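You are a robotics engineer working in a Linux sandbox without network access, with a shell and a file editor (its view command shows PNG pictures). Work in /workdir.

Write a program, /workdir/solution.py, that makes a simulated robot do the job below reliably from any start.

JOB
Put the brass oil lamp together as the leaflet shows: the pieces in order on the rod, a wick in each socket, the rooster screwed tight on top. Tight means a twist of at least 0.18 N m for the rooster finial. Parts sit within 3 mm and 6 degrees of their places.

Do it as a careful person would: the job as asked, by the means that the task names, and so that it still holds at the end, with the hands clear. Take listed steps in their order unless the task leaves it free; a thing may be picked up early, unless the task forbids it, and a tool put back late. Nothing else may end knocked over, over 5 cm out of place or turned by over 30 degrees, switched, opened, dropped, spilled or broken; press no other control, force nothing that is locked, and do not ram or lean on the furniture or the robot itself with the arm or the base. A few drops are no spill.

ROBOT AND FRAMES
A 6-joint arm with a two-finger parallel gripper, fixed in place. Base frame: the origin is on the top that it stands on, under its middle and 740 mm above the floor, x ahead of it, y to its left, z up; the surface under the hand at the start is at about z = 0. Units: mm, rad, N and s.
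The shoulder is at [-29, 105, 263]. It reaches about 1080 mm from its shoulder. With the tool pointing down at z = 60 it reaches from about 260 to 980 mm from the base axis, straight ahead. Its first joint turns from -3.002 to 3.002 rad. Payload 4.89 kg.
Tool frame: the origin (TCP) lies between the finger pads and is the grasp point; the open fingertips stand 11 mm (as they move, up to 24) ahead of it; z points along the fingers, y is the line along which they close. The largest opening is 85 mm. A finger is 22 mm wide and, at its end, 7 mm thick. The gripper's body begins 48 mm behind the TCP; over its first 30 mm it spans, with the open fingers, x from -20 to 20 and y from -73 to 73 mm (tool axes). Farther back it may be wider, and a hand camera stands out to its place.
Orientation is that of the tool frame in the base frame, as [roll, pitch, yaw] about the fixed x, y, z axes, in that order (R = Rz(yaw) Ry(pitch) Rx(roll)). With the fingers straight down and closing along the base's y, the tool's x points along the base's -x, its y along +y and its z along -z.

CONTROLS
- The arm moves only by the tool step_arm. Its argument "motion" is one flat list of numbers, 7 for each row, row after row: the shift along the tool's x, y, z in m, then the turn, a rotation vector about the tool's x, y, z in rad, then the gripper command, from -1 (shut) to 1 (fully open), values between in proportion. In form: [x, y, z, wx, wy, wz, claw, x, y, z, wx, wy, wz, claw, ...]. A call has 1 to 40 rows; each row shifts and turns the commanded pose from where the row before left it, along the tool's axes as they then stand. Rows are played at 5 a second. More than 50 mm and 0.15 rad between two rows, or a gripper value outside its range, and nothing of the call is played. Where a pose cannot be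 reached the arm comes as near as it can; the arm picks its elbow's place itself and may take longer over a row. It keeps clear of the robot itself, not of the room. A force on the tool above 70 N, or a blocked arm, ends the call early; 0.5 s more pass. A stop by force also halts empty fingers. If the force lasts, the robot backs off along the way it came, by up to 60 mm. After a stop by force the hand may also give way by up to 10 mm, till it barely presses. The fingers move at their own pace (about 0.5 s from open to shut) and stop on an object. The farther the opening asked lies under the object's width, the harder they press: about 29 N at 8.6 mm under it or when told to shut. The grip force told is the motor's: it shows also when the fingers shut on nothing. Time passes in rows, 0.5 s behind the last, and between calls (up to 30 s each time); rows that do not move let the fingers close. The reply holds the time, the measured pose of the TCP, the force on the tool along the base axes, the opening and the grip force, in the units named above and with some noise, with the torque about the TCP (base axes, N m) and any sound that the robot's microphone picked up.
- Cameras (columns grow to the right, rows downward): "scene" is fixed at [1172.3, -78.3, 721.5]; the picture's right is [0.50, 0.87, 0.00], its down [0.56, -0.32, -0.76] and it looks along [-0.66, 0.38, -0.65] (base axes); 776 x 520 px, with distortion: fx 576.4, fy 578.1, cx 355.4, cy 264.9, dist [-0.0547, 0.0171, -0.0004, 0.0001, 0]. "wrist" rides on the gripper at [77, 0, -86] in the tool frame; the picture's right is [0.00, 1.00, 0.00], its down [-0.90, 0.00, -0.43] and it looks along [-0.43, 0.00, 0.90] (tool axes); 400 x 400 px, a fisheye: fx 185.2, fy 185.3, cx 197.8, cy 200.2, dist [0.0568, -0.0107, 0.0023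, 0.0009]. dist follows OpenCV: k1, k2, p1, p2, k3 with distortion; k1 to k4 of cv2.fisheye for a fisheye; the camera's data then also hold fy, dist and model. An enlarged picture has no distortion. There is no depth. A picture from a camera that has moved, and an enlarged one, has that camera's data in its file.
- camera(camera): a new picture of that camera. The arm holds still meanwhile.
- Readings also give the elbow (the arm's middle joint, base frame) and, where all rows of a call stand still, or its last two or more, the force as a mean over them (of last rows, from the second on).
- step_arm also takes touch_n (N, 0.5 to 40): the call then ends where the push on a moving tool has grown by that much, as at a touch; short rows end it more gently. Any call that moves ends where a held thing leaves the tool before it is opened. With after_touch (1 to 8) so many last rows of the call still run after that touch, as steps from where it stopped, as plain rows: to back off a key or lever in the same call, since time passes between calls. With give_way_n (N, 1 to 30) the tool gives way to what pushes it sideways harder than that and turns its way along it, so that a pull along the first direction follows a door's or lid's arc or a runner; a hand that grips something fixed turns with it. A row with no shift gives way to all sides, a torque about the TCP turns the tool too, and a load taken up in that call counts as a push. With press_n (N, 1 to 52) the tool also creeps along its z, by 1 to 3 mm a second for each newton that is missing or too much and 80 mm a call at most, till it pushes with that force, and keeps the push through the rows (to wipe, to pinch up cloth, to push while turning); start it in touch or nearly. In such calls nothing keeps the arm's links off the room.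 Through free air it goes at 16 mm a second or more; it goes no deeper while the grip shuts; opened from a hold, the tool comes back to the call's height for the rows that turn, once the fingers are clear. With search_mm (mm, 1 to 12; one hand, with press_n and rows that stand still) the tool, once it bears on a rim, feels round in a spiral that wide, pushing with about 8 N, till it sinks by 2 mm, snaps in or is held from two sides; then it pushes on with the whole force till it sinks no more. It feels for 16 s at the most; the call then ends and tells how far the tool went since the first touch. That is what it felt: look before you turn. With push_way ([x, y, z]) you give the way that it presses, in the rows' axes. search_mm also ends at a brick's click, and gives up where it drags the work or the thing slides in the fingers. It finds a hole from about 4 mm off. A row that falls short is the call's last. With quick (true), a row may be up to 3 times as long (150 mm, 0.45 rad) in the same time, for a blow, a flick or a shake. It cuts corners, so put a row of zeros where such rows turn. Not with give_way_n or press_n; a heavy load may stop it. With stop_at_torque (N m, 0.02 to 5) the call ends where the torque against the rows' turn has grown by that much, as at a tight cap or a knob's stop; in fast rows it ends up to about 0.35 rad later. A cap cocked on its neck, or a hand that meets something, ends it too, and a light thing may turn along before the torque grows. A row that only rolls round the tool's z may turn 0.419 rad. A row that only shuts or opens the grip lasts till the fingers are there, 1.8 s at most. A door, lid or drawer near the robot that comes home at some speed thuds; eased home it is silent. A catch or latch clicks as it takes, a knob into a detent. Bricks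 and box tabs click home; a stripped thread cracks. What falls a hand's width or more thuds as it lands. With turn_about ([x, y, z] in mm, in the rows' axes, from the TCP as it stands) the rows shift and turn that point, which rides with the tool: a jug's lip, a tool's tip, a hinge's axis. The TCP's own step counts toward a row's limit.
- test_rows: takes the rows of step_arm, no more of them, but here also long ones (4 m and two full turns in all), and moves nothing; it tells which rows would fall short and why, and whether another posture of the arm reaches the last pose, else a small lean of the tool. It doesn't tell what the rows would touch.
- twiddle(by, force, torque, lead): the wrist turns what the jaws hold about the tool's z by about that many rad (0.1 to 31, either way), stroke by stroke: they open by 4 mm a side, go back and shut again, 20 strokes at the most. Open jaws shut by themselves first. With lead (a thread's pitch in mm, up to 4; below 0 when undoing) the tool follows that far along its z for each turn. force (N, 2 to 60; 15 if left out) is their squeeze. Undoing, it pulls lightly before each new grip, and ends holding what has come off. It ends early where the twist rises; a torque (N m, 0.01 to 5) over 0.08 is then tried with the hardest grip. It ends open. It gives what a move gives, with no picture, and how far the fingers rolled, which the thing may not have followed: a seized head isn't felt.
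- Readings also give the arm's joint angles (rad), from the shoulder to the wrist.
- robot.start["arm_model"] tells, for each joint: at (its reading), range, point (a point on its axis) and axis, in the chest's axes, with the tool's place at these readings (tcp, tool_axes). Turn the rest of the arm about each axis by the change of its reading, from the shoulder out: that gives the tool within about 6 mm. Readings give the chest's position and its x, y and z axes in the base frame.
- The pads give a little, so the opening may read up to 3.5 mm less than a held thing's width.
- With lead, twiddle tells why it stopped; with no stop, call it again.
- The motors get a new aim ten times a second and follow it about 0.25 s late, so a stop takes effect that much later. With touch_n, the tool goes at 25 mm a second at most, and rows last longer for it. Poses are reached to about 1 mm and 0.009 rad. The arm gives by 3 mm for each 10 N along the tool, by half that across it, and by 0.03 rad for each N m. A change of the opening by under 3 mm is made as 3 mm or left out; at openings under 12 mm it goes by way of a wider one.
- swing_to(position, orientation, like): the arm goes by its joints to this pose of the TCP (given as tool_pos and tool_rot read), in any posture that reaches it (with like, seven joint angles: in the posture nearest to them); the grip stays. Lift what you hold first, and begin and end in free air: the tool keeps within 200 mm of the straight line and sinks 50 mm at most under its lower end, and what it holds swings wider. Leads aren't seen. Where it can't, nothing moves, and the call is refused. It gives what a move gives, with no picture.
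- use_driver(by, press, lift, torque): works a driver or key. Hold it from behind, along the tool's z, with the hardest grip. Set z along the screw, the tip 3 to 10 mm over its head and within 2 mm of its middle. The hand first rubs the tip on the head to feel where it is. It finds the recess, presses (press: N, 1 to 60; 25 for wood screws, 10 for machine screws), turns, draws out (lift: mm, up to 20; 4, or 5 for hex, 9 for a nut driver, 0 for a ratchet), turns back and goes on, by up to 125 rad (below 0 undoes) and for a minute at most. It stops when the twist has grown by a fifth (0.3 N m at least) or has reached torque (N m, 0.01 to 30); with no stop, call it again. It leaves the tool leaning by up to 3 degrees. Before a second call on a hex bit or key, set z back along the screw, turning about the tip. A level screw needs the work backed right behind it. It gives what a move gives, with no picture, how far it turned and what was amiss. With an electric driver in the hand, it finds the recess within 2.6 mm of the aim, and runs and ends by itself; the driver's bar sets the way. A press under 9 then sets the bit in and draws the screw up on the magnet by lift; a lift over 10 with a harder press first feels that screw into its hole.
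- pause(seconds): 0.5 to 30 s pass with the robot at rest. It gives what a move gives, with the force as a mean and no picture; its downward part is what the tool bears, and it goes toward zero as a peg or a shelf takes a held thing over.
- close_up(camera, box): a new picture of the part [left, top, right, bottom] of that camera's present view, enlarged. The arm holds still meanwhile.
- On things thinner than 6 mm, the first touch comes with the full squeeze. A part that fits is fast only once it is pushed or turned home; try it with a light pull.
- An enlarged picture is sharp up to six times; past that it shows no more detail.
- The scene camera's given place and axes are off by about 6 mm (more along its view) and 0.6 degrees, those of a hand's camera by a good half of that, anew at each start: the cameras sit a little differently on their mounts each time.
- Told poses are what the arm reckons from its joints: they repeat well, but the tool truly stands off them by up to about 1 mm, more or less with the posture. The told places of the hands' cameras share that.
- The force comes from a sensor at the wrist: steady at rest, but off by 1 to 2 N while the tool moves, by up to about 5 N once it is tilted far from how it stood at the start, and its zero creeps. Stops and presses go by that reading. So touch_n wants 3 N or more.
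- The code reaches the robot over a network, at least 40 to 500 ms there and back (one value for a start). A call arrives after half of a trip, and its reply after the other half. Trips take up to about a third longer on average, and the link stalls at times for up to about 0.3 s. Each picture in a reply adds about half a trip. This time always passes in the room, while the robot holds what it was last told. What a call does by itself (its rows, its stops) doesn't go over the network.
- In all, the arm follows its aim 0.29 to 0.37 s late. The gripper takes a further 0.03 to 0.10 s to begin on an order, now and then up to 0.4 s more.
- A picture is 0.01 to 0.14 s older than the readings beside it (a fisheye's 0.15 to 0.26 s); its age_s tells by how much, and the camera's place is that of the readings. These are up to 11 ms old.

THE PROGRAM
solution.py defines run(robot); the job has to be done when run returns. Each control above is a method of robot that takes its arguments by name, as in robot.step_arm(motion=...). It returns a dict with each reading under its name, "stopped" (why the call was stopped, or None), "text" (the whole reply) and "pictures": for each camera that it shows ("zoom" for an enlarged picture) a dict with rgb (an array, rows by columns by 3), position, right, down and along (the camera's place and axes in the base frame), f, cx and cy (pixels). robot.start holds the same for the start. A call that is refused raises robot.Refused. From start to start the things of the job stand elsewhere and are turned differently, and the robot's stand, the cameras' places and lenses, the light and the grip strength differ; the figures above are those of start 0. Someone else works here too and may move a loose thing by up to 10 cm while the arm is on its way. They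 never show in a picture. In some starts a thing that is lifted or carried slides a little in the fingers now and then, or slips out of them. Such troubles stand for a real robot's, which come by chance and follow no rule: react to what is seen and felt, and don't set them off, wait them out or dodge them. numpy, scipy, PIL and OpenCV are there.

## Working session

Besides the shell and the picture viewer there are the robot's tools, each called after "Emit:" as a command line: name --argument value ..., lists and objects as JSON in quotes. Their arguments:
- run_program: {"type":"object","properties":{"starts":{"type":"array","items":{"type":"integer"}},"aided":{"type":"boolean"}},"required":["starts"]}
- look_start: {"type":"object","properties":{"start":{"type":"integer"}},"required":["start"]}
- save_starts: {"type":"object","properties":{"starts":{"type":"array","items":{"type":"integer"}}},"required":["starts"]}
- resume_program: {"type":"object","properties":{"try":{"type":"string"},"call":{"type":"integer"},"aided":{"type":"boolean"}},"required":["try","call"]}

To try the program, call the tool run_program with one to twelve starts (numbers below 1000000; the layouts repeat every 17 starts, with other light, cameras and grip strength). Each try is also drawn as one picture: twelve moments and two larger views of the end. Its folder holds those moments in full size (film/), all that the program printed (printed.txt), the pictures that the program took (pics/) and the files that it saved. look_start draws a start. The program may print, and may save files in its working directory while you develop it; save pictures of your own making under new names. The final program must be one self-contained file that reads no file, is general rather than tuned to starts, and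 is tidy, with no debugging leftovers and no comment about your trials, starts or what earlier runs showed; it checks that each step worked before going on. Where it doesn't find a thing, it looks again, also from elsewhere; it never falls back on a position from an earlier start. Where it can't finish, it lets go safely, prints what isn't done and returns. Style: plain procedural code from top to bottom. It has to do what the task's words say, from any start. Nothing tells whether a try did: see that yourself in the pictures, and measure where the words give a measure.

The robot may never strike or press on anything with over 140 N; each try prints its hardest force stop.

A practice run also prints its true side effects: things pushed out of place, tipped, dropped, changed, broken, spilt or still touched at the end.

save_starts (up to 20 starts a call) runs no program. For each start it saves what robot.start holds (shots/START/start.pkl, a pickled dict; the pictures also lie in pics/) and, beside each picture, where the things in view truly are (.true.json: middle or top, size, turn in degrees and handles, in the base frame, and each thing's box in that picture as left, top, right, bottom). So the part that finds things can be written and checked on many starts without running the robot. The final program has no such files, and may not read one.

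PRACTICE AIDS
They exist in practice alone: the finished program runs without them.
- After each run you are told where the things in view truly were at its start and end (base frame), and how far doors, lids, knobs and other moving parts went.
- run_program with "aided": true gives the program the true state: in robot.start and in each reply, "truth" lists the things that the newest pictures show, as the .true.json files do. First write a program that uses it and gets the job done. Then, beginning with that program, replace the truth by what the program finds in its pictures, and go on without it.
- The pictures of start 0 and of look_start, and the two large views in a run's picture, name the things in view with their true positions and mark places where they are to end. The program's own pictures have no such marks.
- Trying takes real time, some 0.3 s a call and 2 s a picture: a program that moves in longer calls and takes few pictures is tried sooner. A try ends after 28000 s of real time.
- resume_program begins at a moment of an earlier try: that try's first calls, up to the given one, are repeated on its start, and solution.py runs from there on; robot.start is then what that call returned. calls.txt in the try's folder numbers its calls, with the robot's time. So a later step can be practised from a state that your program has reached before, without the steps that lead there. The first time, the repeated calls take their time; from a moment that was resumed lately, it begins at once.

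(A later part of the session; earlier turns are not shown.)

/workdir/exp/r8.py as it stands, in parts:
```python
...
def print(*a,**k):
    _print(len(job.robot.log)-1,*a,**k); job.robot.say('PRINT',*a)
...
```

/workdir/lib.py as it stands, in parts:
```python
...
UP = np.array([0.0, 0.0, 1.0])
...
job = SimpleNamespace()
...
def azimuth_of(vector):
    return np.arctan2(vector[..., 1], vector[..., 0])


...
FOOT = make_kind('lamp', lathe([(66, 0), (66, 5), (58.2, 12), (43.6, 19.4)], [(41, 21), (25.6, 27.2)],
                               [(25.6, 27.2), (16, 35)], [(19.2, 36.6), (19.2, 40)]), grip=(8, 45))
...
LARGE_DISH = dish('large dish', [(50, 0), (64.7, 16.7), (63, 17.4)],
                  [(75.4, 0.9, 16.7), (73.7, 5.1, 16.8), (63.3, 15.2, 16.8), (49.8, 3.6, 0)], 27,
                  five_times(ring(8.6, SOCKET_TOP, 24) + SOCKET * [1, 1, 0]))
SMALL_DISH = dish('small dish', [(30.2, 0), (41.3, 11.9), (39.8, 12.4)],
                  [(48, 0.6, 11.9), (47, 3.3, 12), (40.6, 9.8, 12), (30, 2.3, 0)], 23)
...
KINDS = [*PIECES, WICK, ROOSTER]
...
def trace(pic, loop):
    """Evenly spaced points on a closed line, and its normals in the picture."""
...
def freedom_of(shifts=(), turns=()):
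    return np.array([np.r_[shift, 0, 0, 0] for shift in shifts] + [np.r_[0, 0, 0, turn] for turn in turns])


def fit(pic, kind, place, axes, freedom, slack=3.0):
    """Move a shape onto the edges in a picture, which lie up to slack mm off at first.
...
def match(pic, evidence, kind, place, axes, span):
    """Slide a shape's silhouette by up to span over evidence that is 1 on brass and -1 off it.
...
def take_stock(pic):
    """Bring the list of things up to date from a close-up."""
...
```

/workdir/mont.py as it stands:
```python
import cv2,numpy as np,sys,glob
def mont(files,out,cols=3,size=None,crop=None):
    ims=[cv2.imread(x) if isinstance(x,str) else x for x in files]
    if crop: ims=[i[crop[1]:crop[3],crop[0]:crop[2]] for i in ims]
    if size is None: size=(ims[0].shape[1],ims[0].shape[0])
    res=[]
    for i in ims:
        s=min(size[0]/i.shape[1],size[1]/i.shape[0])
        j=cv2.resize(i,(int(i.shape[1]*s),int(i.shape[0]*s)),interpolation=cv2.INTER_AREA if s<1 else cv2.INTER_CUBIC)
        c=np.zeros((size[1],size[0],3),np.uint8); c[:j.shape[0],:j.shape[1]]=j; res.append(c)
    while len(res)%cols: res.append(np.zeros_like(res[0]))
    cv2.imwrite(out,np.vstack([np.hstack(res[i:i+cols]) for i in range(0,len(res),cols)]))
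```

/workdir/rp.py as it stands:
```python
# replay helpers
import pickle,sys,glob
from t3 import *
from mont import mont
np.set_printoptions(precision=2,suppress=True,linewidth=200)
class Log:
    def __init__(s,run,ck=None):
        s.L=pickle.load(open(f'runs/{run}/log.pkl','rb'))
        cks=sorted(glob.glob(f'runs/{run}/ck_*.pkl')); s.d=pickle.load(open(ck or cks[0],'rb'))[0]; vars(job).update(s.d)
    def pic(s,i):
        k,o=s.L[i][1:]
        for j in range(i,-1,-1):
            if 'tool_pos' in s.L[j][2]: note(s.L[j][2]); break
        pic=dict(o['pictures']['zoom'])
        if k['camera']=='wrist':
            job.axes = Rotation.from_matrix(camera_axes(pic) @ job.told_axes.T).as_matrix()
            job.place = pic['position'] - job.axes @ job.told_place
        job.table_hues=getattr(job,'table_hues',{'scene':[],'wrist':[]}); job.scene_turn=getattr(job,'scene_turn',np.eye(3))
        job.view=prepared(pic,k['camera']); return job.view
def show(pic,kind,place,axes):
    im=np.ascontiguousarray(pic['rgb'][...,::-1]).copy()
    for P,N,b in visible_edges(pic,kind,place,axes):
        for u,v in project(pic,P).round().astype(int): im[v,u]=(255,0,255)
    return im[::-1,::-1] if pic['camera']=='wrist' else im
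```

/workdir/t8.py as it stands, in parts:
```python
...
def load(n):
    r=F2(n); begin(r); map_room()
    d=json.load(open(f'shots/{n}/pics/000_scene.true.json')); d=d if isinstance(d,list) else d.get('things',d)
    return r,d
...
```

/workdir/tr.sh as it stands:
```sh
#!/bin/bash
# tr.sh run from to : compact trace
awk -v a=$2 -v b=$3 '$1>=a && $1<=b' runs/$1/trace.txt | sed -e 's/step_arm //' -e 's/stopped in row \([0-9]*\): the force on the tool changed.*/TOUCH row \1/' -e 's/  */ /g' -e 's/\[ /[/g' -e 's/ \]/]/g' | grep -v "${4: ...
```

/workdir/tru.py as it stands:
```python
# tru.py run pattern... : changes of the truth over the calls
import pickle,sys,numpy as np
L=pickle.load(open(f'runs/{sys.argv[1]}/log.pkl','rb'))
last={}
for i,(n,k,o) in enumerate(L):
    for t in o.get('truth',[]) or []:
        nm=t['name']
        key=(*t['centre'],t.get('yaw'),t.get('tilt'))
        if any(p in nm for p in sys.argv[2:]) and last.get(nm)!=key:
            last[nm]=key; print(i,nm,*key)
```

```bash
cd /workdir && python3 - <<'E'
import pickle,glob,collections,re
c=collections.Counter()
for r in sorted(glob.glob('runs/031_*'))[:10]:
    L=pickle.load(open(r+'/log.pkl','rb'))
    for n,k,o in L:
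        if o.get('stopped'): c[re.sub(r'[0-9.]+','N',o['stopped'])]+=1
for k,v in c.most_common(): print(v,k)
E
for r in 1004 1015 1033; do echo == $r; grep -E " travel<" runs/031_start$r/trace.txt | sed -E 's/^([0-9]+) step_arm travel<([a-z_]+).*err \[([^]]*)\].*/\1:\3/' | tr -s ' ' | awk '{printf "%s | ", $0} END {print ""}'; done
```

```text
178 stopped in row N: the force on the tool changed by as much as was asked; the commanded pose now lies on the row's line, as far along as the tool got
10 stopped in row N: the torque grew by the amount asked; the commanded pose is now the measured one
1 stopped in row N: the held thing left the tool; the commanded pose is now the measured one
== 1004
3:-0.2 -0.2 -0.4 | 14:-0.2 -0.1 -0.1 | 16:-0.1 0.2 -0.7 | 19:-0.1 -0.5 0.1 | 29:-0.4 0.5 0.6 | 31:-0.2 0.9 0.2 | 42: 0.4 0.8 -0.2 | 59: 1.8 -0.5 -0.8 | 61: 2.2 0. -0.7 | 72: 0.4 -0.5 0.4 | 89:-3. -2.1 -1.2 | 91:-3. -1.2 -1.4 | 99: 0.7 -0.1 0.4 | 109: 1.1 0.4 -0.3 | 111: 1.3 0.5 -0.  | 122: 2.2 -0.4 -0.5 | 135:-0.1 0.1 -0.1 | 152:-0.1 1.9 -0.4 | 154:-0.8 2.1 -0.4 | 165:-0.6 1.4 -0.6 | 177: 2.1 0.8 -1.3 | 179: 1.3 0.5 -1.3 | 190:-0.5 -1. -0.4 | 204: 0.9 0.7 -0.3 | 206: 1.1 1.3 -0.3 | 216: 0.4 -0.5 -0.5 | 228: 3.3 -0.5 -0.8 | 230: 3.5 -0.1 -0.7 | 241: 0.8 0.8 -0.1 | 253:-0.3 -0. -0.9 | 255:-0.1 0.6 -0.5 | 266:-0.1 -0.1 -0.9 | 278:-0.7 -0.2 -1.2 | 280:-0.6 -0.7 -1.3 | 290:-0.6 0.6 -0.8 | 307:1. 0.3 1.4 | 309:0.9 0.4 1.8 | 319:-1.2 0.4 0.1 | 336:0.8 1.6 3.8 | 338:0.8 1.6 3.3 | 346:-0.5 -0.5 -1.2 | 351:-0.3 -0.5 -0.1 | 353:-0.4 -0.2 0.6 | 364:-0.7 -0.3 -1.  | 382:-0.4 -1.4 -2.5 | 384:-0.3 -1.1 -2.4 | 395:-0.4 0.7 -0.9 | 412: 1. -0. -1.2 | 414: 0.5 -0.3 -1.4 | 425: 0.7 0.1 -1.2 | 432:-1. 0.5 -0.5 | 434:-1.3 -0. -0.7 | 445:-1.9 0.7 0.7 | 459: 0.9 -4.3 0.4 | 463: 0.5 -2.6 0.  | 467: 0.6 -0.5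 -0.5 | 471: 0.9 -0.8 0.2 | 475: 0.7 -0.1 -0.4 | 479: 1.1 0.2 -0.2 | 483:1.5 0.3 0.1 | 487: 0.3 0.1 -0.2 | 491: 0.6 0.4 -0.1 | 495: 0.4 1. -0.1 | 499: 0.7 -0. -0.4 | 503:-0.2 -0. -0.1 | 516:0.4 0.4 0.6 | 
== 1015
3:-0. -0.3 0.1 | 15:-0.3 0. -0.  | 17: 0.3 -0.2 0.2 | 20: 0.2 -0.5 0.3 | 31: 0.7 -0.5 0.1 | 33: 0.6 -0.7 -0.2 | 44:-0. -0.3 0.6 | 61: 2.2 -1.2 -1.8 | 63: 1.8 -0.4 -1.8 | 73: 2.9 -0.2 -1.2 | 90: 0.2 -0.2 -0.2 | 92:-0.3 -0.5 -0.3 | 103:-0.1 -0.4 -0.2 | 120:-0.2 0.8 -0.5 | 122:-0.6 0.4 -0.4 | 132:-0.8 0.5 0.4 | 133:-0.8 -0.2 0.1 | 145:1.1 0.6 0.9 | 147:1. 0.6 0.6 | 157:-1.1 0.4 -0.9 | 173:-0.2 0.2 -1.2 | 175:-0.2 -0.1 -1.  | 186:-0.2 -0.2 -0.7 | 198:0.1 0.8 1.3 | 200:0.4 1.2 1.1 | 211:-0.5 -0. -1.2 | 223:0.2 0.6 1.2 | 225:-0.1 0.6 0.  | 235:-0.3 0.8 0.2 | 247: 0.1 0.5 -0.3 | 249: 0.1 0.8 -0.6 | 260:-0.5 0.6 -0.7 | 278:-0. 1. -0.5 | 280: 0.7 0.7 -0.3 | 291:-0.6 0.8 -0.5 | 309:1.1 1.6 1.4 | 311:1.1 2. 1.7 | 322:-0.6 1.2 1.  | 340: 1. 0.2 -0.1 | 342: 0.6 0.4 -0.3 | 353:-0.5 1.1 -0.1 | 360:-2.2 0.3 0.3 | 364:-0.5 0.7 0.4 | 381: 2. 0.9 -0.7 | 383: 1.6 1. -0.5 | 394: 2.4 -0.1 -0.2 | 401:-0.3 0.8 0.2 | 403:-0.5 0.4 -0.5 | 414:-2.4 0.7 -0.2 | 428:-1.4 -2.7 0.4 | 432:-0.7 -1.3 0.2 | 436:-0.4 -0.2 -0.6 | 440:-0.4 0.3 -0.2 | 444:-0.8 0.3 -0.2 | 448:-0.2 -0.1 -0.1 | 452:-0.4 0.2 0.3 | 456:-0.6 0. -0.6 | 460:-0.4 0.4 0.  | 464:-0.5 -0.2 0.  | 468:-0.1 -0.4 -0.2 | 472:-0.1 -0.9 0.6 | 489: 0.4 1.4 -1.6 | 
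== 1033
3:0.3 0.2 0.1 | 17:-0.6 -0.4 0.  | 20: 0. 0.3 -0.4 | 32: 0. -1. 0. | 34: 0.3 0.1 -0.2 | 35: 0.4 -0.6 -0.  | 46: 0.1 -0.4 -0.4 | 63:-0.4 -0. -0.4 | 65:-0. -0.4 -0.4 | 76:-0. -0.7 0.1 | 93:-0.7 -0. 1.4 | 95:-0.4 -0.2 1.7 | 105:-0.6 0. 0.5 | 122:-1.2 1.7 -1.5 | 124:-1. 2.3 -1.3 | 134:-0.3 0.4 0.  | 148:-4.3 -0.3 1.  | 150:-3.4 -0.5 0.9 | 160: 1. -0.4 -0.4 | 172: 1.8 -2.6 -0.2 | 174: 1.2 -2.8 0.1 | 185: 0.7 -0.9 0.  | 203:-0.9 0.6 -0.2 | 215:0.7 3.8 0.7 | 217:0.9 4.5 0.6 | 227:0.3 0.2 0.  | 243: 0.9 -0. -1.1 | 245: 0.4 0.3 -1.  | 255: 0.1 0.1 -0.3 | 267:-1.1 -0.9 -0.9 | 269:-1. -0.6 -0.9 | 280: 0.2 -0.3 -0.4 | 298:-0.4 -1. -0.6 | 300: 0.2 -0. -0.5 | 311: 0.2 -1.2 -0.6 | 328:0.2 0.1 2.4 | 330:-0.2 -0.4 2.6 | 340:-0.5 -1.2 -0.9 | 358: 0.2 2.2 -4.  | 360: 0.9 1.2 -4.  | 371:-0.1 -1. -0.4 | 388:0.6 1.1 1.8 | 390:0.3 1.3 2.2 | 400:0.4 2.1 2.2 | 407:-0.2 -2.8 0.1 | 409: 0.4 -3. -0.4 | 419:-0.8 -6. -2.3 | 433:-0.7 0.4 -0.1 | 447:-0.3 -0.1 -0.3 | 462:-0.7 0.1 -1.  | 469:-0.3 -0.2 0.2 | 471:-0. 0.3 -0.6 | 481: 0.4 -0.2 1.  | 495: 1.6 -1.4 0.1 | 499:-0.7 -2.4 0.2 | 503: 1.2 -1.3 -0.6 | 507:-0.3 -0.7 0.2 | 511: 0.3 -0.2 0.  | 515:-0.1 -0.4 -0.1 | 519:-0. -0.4 -0.4 | 523: 0.9 -0.2 0.1 | 527: 1. -0.1 -0.3 | 531:0.1 0.6 0.1 | 535: 0.2 0.7 -0.9 | 539:-0.2 0.3 -0.5 | 552:-0.4 -0. 0.7 | 555: 0.5 -0.1 0.7 | 558:0.6 0.4 1.3 | 559: 0.2 -0.1 1.4 | 562:-0.3 -0.3 1.1 | 565:0.2 0.7 1.3 | 568:1. 0.6 0.5 | 
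```

```bash
cd /workdir && ./tr.sh 031_start1004 84 99 "tip_share" 200; ./tr.sh 031_start1004 333 345 "tip_share" 200; echo; ./tr.sh 031_start1014 276 288 "tip_share" 200; python3 tru.py 031_start1004 "large oil" "small oil" | head -30;  python3 tru.py 031_start1014 "waisted" | head
```

```text
84 lower<set_on_stack t 154.8 n 29 [565.6 -280.1 117.9] err [1.6 -0.9 0.1] F [1.6 -1.4 -1.4] T [0.19 0.21 0.07] w 45.5 
85 lower<set_on_stack t 157.1 n 8 [565.3 -280. 113.3] err [1.3 -0.8 3.5] F [0.5 -1. -0.4] T [0.07 0.04 0.06] w 45.5 TOUCH row 7
86 grip<let_go t 158.6 n 2 [565.3 -280. 113.3] err [0. 0. 0.] F [0.7 -1.2 -0.6] T [0.1 0.07 0.06] w 58.1 
87 let_go<lower t 160.7 n 6 [541.9 -266.5 148.2] err [0.7 -0.2 -0.5] F [1.4 -1. -0.4] T [0.13 0.2 0.03] w 58.1 
88 fit check_place<seen_on_rod flat collar [570.93 -283.44 89.3] d [0.73 -0.97 1.3] turn [0. 0. 0.] share 0.76
88 share seen_on_rod<set_on_stack brass 1.0
88 CHECKPOINT mount large dish
89 travel<inspect t 166.7 n 20 [428.1 61.8 150.1] err [-3. -2.1 -1.2] F [-1.2 1.1 -3.1] T [0.22 -0.16 -0.02] w 41.9 
90 rec wrist large dish [430.8 70.1 14.4] 0.84
91 travel<grasp t 174.3 n 28 [423. 74.7 149.7] err [-3. -1.2 -1.4] F [0.7 -1.2 1.2] T [0.23 0.3 -0.06] w 41.9 
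92 grasp<pick_up t 179.0 n 5 [423.3 74. 65.] err [-2.7 -1.9 -1.1] F [0.8 -1.1 1.1] T [0.22 0.17 0.03] w 41.9 
93 settle<grasp t 181.1 n 3 [422.7 74.1 45.6] err [-3.3 -1.8 -1.5] F [1.5 -1. 0.9] T [0.13 0.24 -0.06] w 41.9 
94 settle<grasp t 182.7 n 3 [426.6 75.7 38.2] err [-2.6 -2. -1.6] F [0.9 -1.4 0.7] T [0.19 0.22 -0.01] w 41.9 
95 settle<grasp t 184.2 n 3 [425.6 75.4 34.] err [-2.9 -2.4 -1.1] F [1.2 -1.1 1.9] T [0.22 0.27 -0.04] w 41.9 
96 settle<grasp t 185.8 n 3 [425.5 76.6 31.2] err [-3.3 -1.7 -1.1] F [0.8 -0.9 1.4] T [0.16 0.23 -0.03] w 41.9 
97 fit check_place<grasp large dish [430.76 68.45 -0.02] d [-0.05 -1.66 0.26] turn [0. 0. -0.7] share 0.33
97 fit check_place<grasp large dish [430.64 71.91 -0.19] d [-0.17 1.79 0.09] turn [0. 0. 1.2] share 0.32
97 fit check_place<grasp large dish [430.55 72.04 -0.07] d [-0.26 1.93 0.21] turn [0. 0. -1.1] share 0.33
97 fit check_place<grasp large dish [430.48 70.07 -0.23] d [-0.33 -0.04 0.05] turn [0. 0. 0.8] share 0.28
97 fit check_place<grasp large dish [429.6 71.15 -0.25] d [-1.21 1.04 0.03] turn [0. 0. 0.2] share 0.33
97 fit check_place<grasp large dish [434.36 70.08 -0.3] d [0.55 -0.03 -0.02] turn [0. 0. 0.1] share 0.3
97 fit check_place<grasp large dish [431.62 72.21 -0.25] d [-0.69 -0.5 0.03] turn [0. 0. -0.7] share 0.32
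97 fit check_place<grasp large dish [429.59 72.87 -0.34] d [0.28 0.15 -0.06] turn [0. 0. 0.2] share 0.32
97 fit check_place<grasp large dish [428.47 70.42 -0.17] d [0.66 0.31 0.11] turn [0. 0. 0.1] share 0.33
97 fit check_place<grasp large dish [429.89 67.5 -0.27] d [0.58 -0.02 0.01] turn [0. 0. 0.5] share 0.29
97 fit check_place<grasp large dish [431.93 68.4 -0.29] d [-0.38 0.88 -0.01] turn [0. 0. -0.2] share 0.29
97 PRINT Trouble: the large dish is not between the open fingers.
98 recover<attempt t 190.3 n 9 [425.7 76.4 91.3] err [0.5 0.1 -0.3] F [1.2 -1. 0.4] T [0.08 0.18 -0.05] w 41.9 
99 travel<park t 195.3 n 18 [347.4 249.3 400.4] err [0.7 -0.1 0.4] F [-0.4 -0. 0.6] T [0.05 0.03 0.] w 41.9 
333 grip<let_go t 648.0 n 2 [565.8 -280. 181.1] err [0. 0. 0.] F [1.4 -1.4 -0.8] T [0.15 0.15 0.06] w 43.9 
334 let_go<lower t 650.1 n 6 [540.9 -266.9 215.4] err [-0.8 -0.4 -1.2] F [1.3 -1.8 -0.9] T [0.18 0.15 0.06] w 43.9 
335 fit check_place<seen_on_rod waisted baluster [571.54 -283.45 154.95] d [0.91 -0.63 0.95] turn [0. 0. 0.] share 0.71
335 share seen_on_rod<set_on_stack brass 1.0
335 CHECKPOINT keep_wick 0
335 CHECKPOINT keep_wick 1
335 CHECKPOINT keep_wick 2
335 CHECKPOINT keep_wick 3
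335 CHECKPOINT keep_wick 4
335 CHECKPOINT mount small dish
336 travel<inspect t 655.7 n 19 [834.9 -432.8 155.2] err [0.8 1.6 3.8] F [0.4 -1.4 -3.5] T [0.23 -0.22 0.13] w 43.9 
337 rec wrist small dish [840.1 -431.9 11.9] 0.89
338 travel<grasp t 657.9 n 3 [833.8 -432.9 154.9] err [0.8 1.6 3.3] F [0.1 -1. -3.7] T [0.23 -0.28 0.12] w 43.9 
339 grasp<pick_up t 662.6 n 5 [835.1 -433.2 70.3] err [2.1 1.3 3.7] F [-0.4 -0.7 -2.8] T [0.18 -0.22 0.1] w 43.9 
340 settle<grasp t 664.7 n 3 [835.2 -434. 51.2] err [2.2 0.5 3.6] F [-0.4 -1.1 -2.8] T [0.2 -0.23 0.13] w 43.9 
341 settle<grasp t 666.5 n 3 [833.2 -434.5 38.8] err [2.7 0.4 3.6] F [-0.2 -1.6 -3.1] T [0.3 -0.25 0.18] w 43.9 
342 settle<grasp t 668.0 n 3 [833.1 -434.5 33.6] err [2.8 0.2 3.2] F [-0.1 -1.8 -3.] T [0.33 -0.23 0.22] w 43.9 
343 settle<grasp t 669.6 n 3 [833. -433.6 31.5] err [2.8 1. 3.1] F [-0.2 -1.7 -3.2] T [0.3 -0.24 0.17] w 43.9 
344 fit check_place<grasp small dish [840.44 -430.79 1.13] d [0.37 1.1 0.91] turn [0. 0. 0.2] share 0.36
344 fit check_place<grasp small dish [841.37 -429.64 0.43] d [1.3 2.24 0.2] turn [0. 0. 4.] share 0.34
344 fit check_place<grasp small dish [842. -429.98 0.81] d [1.92 1.9 0.58] turn [0. 0. -2.7] share 0.3
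344 fit check_place<grasp small dish [841.35 -429.59 0.37] d [1.27 2.29 0.15] turn [0. 0. -1.6] share 0.32
344 fit check_place<grasp small dish [842.87 -430.23 0.7] d [2.8 1.66 0.48] turn [0. 0. 2.7] share 0.31
344 fit check_place<grasp small dish [843.15 -431.96 0.5] d [0.07 -0.07 0.28] turn [0. 0. 0.5] share 0.37
344 fit check_place<grasp small dish [841.39 -429.66 0.39] d [-0.19 -0.38 0.17] turn [0. 0. -0.1] share 0.36
344 fit check_place<grasp small dish [840.52 -429.39 0.16] d [1.95 -0.1 -0.06] turn [0. 0. 0.2] share 0.31
344 fit check_place<grasp small dish [837.77 -430.65 0.22] d [0.69 1.24 -0.01] turn [0. 0. -0.7] share 0.29
344 fit check_place<grasp small dish [839.8 -436.03 0.28] d [1.22 -1.55 0.06] turn [0. 0. 0.] share 0.26
344 fit check_place<grasp small dish [842.98 -433.47 0.33] d [1.4 1.01 0.1] turn [0. 0. 0.8] share 0.34
344 PRINT Trouble: the small dish is not between the open fingers.
345 recover<attempt t 674.0 n 8 [832.9 -433.9 91.7] err [0.1 -0.4 -0.4] F [-0.2 -1.5 -3.4] T [0.3 -0.25 0.17] w 43.9 

276 let_go<lower t 553.6 n 6 [349.2 180.3 191.8] err [-0.6 -0.4 0.5] F [-0.6 -2.1 -1.3] T [0.11 -0.18 0.11] w 45.1 
277 fit check_place<seen_on_rod ball bead [368.02 149.98 128.36] d [-0.19 -0.65 0.36] turn [0. 0. 0.] share 0.64
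277 share seen_on_rod<set_on_stack brass 1.0
277 CHECKPOINT mount waisted baluster
278 travel<inspect t 558.7 n 18 [713.1 543.9 150.] err [-5.9 5.3 3.3] F [0.1 0. -0.4] T [0.03 -0.12 -0.07] w 48.4 
279 rec wrist waisted baluster [725.1 541.1 15.8] 0.88
280 travel<grasp t 560.9 n 3 [713.2 543.9 149.9] err [-5.1 5.3 3.2] F [-0.5 -0.7 -0.4] T [0.03 -0.09 -0.06] w 48.4 
281 grasp<pick_up t 565.6 n 5 [712.5 544.5 65.] err [-5.8 5.9 3.3] F [-0.4 -0.6 0.1] T [0. -0.05 -0.05] w 48.4 
282 settle<grasp t 567.6 n 3 [712.4 544.3 45.6] err [-5.9 5.7 2.9] F [0.1 -0.5 -0.] T [0.01 0.01 -0.03] w 48.4 
283 settle<grasp t 569.5 n 3 [718.8 538.9 34.] err [-5.4 6.3 3.] F [-0.3 -0.4 0.4] T [-0.05 -0.01 -0.09] w 48.4 
284 settle<grasp t 571.0 n 3 [718.1 538.1 29.1] err [-5.8 6. 2.9] F [-0.2 -0.5 0.] T [0.03 -0.04 -0.04] w 48.4 
285 settle<grasp t 572.5 n 3 [718.9 538.9 27.2] err [-5.4 6.5 3.4] F [-0.5 -0.8 -0.1] T [0.06 -0.1 -0.03] w 48.4 
285 PRINT Trouble: the hand met something on its way down to the waisted baluster.
286 recover<attempt t 576.2 n 9 [718.1 538.6 87.] err [-0.8 -0.3 -0.2] F [-0.2 -0.5 -0.5] T [0.03 -0.11 -0.07] w 48.4 
287 travel<park t 585.1 n 40 [393.1 -409.9 388.5] err [-2. -1.5 -4.] F [-0.2 -0.6 -0.4] T [0.11 -0.01 0.] w 48.4 
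288 travel<park t 586.5 n 3 [371.9 -416.4 395.3] err [-1.5 -1.4 -4.7] F [-0.6 -0.6 -0.6] T [0.13 0. 0.] w 48.4 
0 large oil dish 427.0 67.0 14.0 -51.0 0
0 small oil dish 838.0 -434.0 12.0 -51.0 0
119 large oil dish 425.0 65.0 14.0 -51.0 0
120 large oil dish 427.0 65.0 35.0 -51.0 0
122 large oil dish 573.0 -291.0 293.0 -29.0 1
124 large oil dish 558.0 -319.0 264.0 -29.0 1
126 large oil dish 588.0 -262.0 264.0 -29.0 1
129 large oil dish 571.0 -289.0 270.0 -29.0 1
130 large oil dish 570.0 -289.0 262.0 -29.0 1
131 large oil dish 570.0 -290.0 257.0 -29.0 1
132 large oil dish 569.0 -289.0 255.0 -29.0 1
133 large oil dish 571.0 -289.0 250.0 -29.0 1
134 large oil dish 571.0 -289.0 270.0 -29.0 1
135 large oil dish 570.0 -289.0 294.0 -29.0 1
137 large oil dish 555.0 -317.0 263.0 -29.0 1
139 large oil dish 585.0 -260.0 264.0 -29.0 1
142 large oil dish 570.0 -289.0 271.0 -29.0 1
143 large oil dish 570.0 -289.0 262.0 -29.0 1
144 large oil dish 570.0 -289.0 257.0 -29.0 0
145 large oil dish 569.0 -290.0 255.0 -29.0 0
146 large oil dish 570.0 -289.0 241.0 -29.0 1
147 large oil dish 569.0 -289.0 119.0 -29.0 1
148 large oil dish 569.0 -288.0 115.0 -29.0 0
173 large oil dish 569.0 -289.0 115.0 -29.0 0
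198 large oil dish 569.0 -289.0 115.0 -28.0 0
200 large oil dish 569.0 -289.0 115.0 -28.0 1
201 large oil dish 569.0 -289.0 115.0 -28.0 0
224 large oil dish 570.0 -289.0 115.0 -27.0 0
249 large oil dish 570.0 -288.0 115.0 -26.0 0
361 small oil dish 838.0 -434.0 12.0 -49.0 0
0 waisted baluster 727.0 542.0 16.0 147.0 0
305 waisted baluster 727.0 542.0 16.0 146.0 1
306 waisted baluster 725.0 542.0 38.0 146.0 1
308 waisted baluster 366.0 150.0 294.0 -114.0 1
310 waisted baluster 398.0 144.0 264.0 -114.0 1
312 waisted baluster 335.0 156.0 264.0 -114.0 1
315 waisted baluster 367.0 147.0 271.0 -114.0 1
316 waisted baluster 369.0 149.0 266.0 -114.0 1
317 waisted baluster 369.0 149.0 261.0 -114.0 1
318 waisted baluster 370.0 148.0 258.0 -114.0 1
```

```bash
cd /workdir && python3 - <<'E'
import glob,re,collections
d=collections.defaultdict(list)
for r in sorted(glob.glob('runs/03[01]_*')+glob.glob('runs/02[789]_*')):
    try: T=open(r+'/trace.txt').read().split('\n')
    except: continue
    best={}
    for l in T:
        m=re.match(r'(\d+)\s+fit (check_place<\w+|check_held<\w+) (.*?) \[.*share ([0-9.]+)',l)
        if m: 
            k=(int(m[1]),m[2],m[3]); best[k]=max(best.get(k,0),float(m[4]))
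    for (i,w,n),s in best.items(): d[w,n].append(s)
for k in sorted(d): 
    v=sorted(d[k]); print(k,len(v),v[:7],'med',v[len(v)//2])
E
python3 -c "
from mont import mont
mont(['runs/031_start1004/fit_0097_3.jpg','runs/031_start1004/fit_0344_3.jpg','runs/031_start1004/fit_0117_3.jpg' ],'v/a.png',3)" 2>&1 | tail -1; ls runs/031_start1004 | grep fit_01[01]
```

```text
('check_held<bring_wick', 'wick') 127 [0.55, 0.56, 0.57, 0.58, 0.58, 0.58, 0.59] med 0.67
('check_held<grasp', 'ball bead') 19 [0.74, 0.75, 0.76, 0.77, 0.77, 0.79, 0.79] med 0.83
('check_held<grasp', 'cone bead') 56 [0.48, 0.51, 0.51, 0.53, 0.54, 0.54, 0.55] med 0.7
('check_held<grasp', 'flat collar') 20 [0.84, 0.85, 0.85, 0.86, 0.86, 0.86, 0.87] med 0.87
('check_held<grasp', 'large dish') 20 [0.56, 0.56, 0.59, 0.61, 0.62, 0.62, 0.62] med 0.65
('check_held<grasp', 'rooster') 45 [0.48, 0.51, 0.51, 0.52, 0.52, 0.53, 0.54] med 0.6
('check_held<grasp', 'small dish') 21 [0.7, 0.7, 0.71, 0.72, 0.74, 0.76, 0.78] med 0.79
('check_held<grasp', 'tall baluster') 24 [0.7, 0.71, 0.77, 0.77, 0.77, 0.79, 0.8] med 0.84
('check_held<grasp', 'waisted baluster') 19 [0.26, 0.73, 0.74, 0.76, 0.76, 0.77, 0.79] med 0.81
('check_held<grasp', 'wick') 116 [0.43, 0.54, 0.54, 0.56, 0.59, 0.6, 0.61] med 0.7
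('check_held<put_down', 'cone bead') 4 [0.8, 0.82, 0.82, 0.91] med 0.82
('check_held<put_down', 'rooster') 18 [0.41, 0.41, 0.49, 0.51, 0.51, 0.51, 0.52] med 0.53
('check_held<put_down', 'tall baluster') 1 [0.72] med 0.72
('check_held<put_down', 'wick') 17 [0.57, 0.64, 0.65, 0.65, 0.66, 0.66, 0.67] med 0.67
('check_held<start_rooster', 'rooster') 20 [0.56, 0.57, 0.59, 0.59, 0.6, 0.6, 0.6] med 0.65
('check_held<thread_on', 'ball bead') 38 [0.71, 0.73, 0.75, 0.76, 0.76, 0.77, 0.78] med 0.86
('check_held<thread_on', 'cone bead') 39 [0.73, 0.73, 0.74, 0.74, 0.75, 0.75, 0.76] med 0.84
('check_held<thread_on', 'flat collar') 54 [0.84, 0.84, 0.85, 0.85, 0.85, 0.86, 0.86] med 0.88
('check_held<thread_on', 'large dish') 60 [0.58, 0.58, 0.59, 0.59, 0.59, 0.59, 0.59] med 0.63
('check_held<thread_on', 'small dish') 36 [0.67, 0.69, 0.7, 0.7, 0.7, 0.7, 0.71] med 0.76
('check_held<thread_on', 'tall baluster') 40 [0.74, 0.75, 0.75, 0.76, 0.76, 0.77, 0.77] med 0.86
('check_held<thread_on', 'waisted baluster') 36 [0.71, 0.75, 0.77, 0.78, 0.79, 0.79, 0.8] med 0.83
('check_place<grasp', 'ball bead') 19 [0.69, 0.75, 0.75, 0.76, 0.8, 0.84, 0.85] med 0.88
('check_place<grasp', 'cone bead') 64 [0.37, 0.39, 0.56, 0.59, 0.6, 0.62, 0.62] med 0.8
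('check_place<grasp', 'flat collar') 20 [0.65, 0.82, 0.82, 0.84, 0.85, 0.85, 0.85] med 0.86
('check_place<grasp', 'large dish') 21 [0.33, 0.45, 0.52, 0.52, 0.56, 0.57, 0.57] med 0.61
('check_place<grasp', 'rooster') 45 [0.34, 0.45, 0.5, 0.51, 0.52, 0.53, 0.53] med 0.61
('check_place<grasp', 'small dish') 22 [0.37, 0.43, 0.62, 0.64, 0.68, 0.69, 0.7] med 0.76
('check_place<grasp', 'tall baluster') 25 [0.08, 0.54, 0.69, 0.69, 0.73, 0.73, 0.75] med 0.78
('check_place<grasp', 'waisted baluster') 19 [0.71, 0.76, 0.77, 0.77, 0.77, 0.77, 0.77] med 0.79
('check_place<grasp', 'wick') 122 [0.1, 0.13, 0.13, 0.14, 0.15, 0.16, 0.57] med 0.75
('check_place<locate_dish', 'large dish') 160 [0.48, 0.53, 0.53, 0.53, 0.56, 0.57, 0.57] med 0.65
('check_place<seen_on_rod', 'ball bead') 19 [0.32, 0.61, 0.62, 0.62, 0.62, 0.62, 0.63] med 0.65
('check_place<seen_on_rod', 'cone bead') 58 [0.48, 0.5, 0.51, 0.52, 0.52, 0.52, 0.53] med 0.6
('check_place<seen_on_rod', 'flat collar') 20 [0.64, 0.66, 0.67, 0.68, 0.68, 0.68, 0.68] med 0.71
('check_place<seen_on_rod', 'large dish') 20 [0.64, 0.65, 0.66, 0.66, 0.66, 0.67, 0.67] med 0.7
('check_place<seen_on_rod', 'small dish') 20 [0.68, 0.69, 0.7, 0.72, 0.72, 0.72, 0.74] med 0.75
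('check_place<seen_on_rod', 'tall baluster') 20 [0.57, 0.58, 0.59, 0.6, 0.6, 0.61, 0.61] med 0.63
('check_place<seen_on_rod', 'waisted baluster') 18 [0.64, 0.67, 0.68, 0.69, 0.7, 0.7, 0.71] med 0.72
('check_place<wick_stands', 'wick') 50 [0.21, 0.23, 0.23, 0.24, 0.24, 0.25, 0.25] med 0.39
fit_0117_1.5.jpg
fit_0117_3.jpg
```

View /workdir/v/a.png

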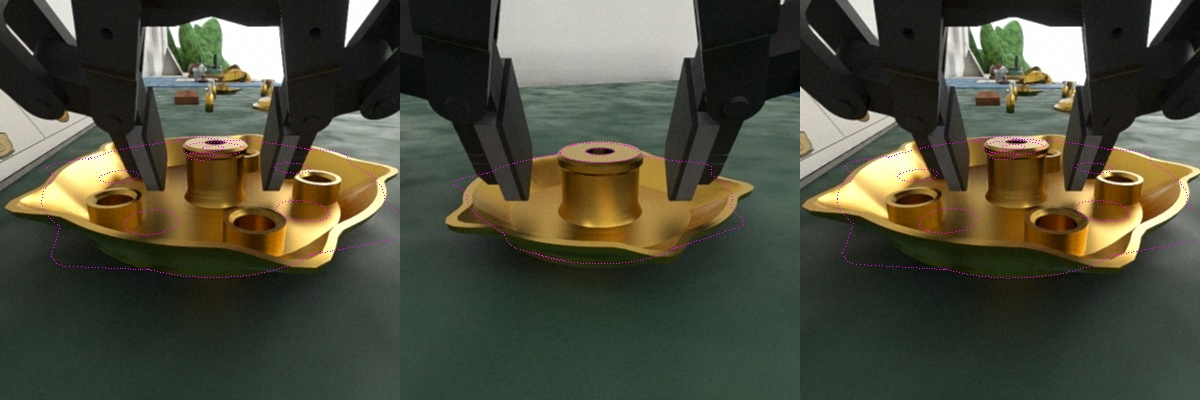

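```bash
cd /workdir && python3 - <<'E'
from rp import *
import glob
run='031_start1004'
cks=sorted(glob.glob(f'runs/{run}/ck_*.pkl')); print(cks[:8])
L=Log(run,cks[3])
ims=[]
for (i0,i,kind) in ((90,97,LARGE_DISH),(337,344,SMALL_DISH)):
    p=L.pic(i0); job.things=[]; job.loose_kinds=list(KINDS); job.lamp_kind=FOOT; job.held=None
    take_stock(p); t=[t for t in job.things if t.kind is kind][0]
    ims.append(show(p,kind,t.place,t.axes))
    p=L.pic(i)
    ims.append(show(p,kind,t.place,t.axes))
    fr=freedom_of(np.diag([2,2,.2]),[0.1*UP])
    r=fit(p,kind,t.place,t.axes,fr,3); print(r[0],r[2],t.place,azimuth_of(t.axes[:,0])*57.3)
    ims.append(show(p,kind,r[0],r[1]))
mont(ims,'v/a.png',3,size=(600,600))
E
```

```text
['runs/031_start1004/ck_0000.pkl', 'runs/031_start1004/ck_0028.pkl', 'runs/031_start1004/ck_0058.pkl', 'runs/031_start1004/ck_0088.pkl', 'runs/031_start1004/ck_0151.pkl', 'runs/031_start1004/ck_0176.pkl', 'runs/031_start1004/ck_0203.pkl', 'runs/031_start1004/ck_0227.pkl']
[430.76  68.45  -0.02] 0.32674832763253 [430.81  70.12  -0.28] 2.4501102554704657
[ 840.34 -430.87    1.16] 0.37234451158319687 [ 840.07 -431.89    0.22] 2.695227379890556
```

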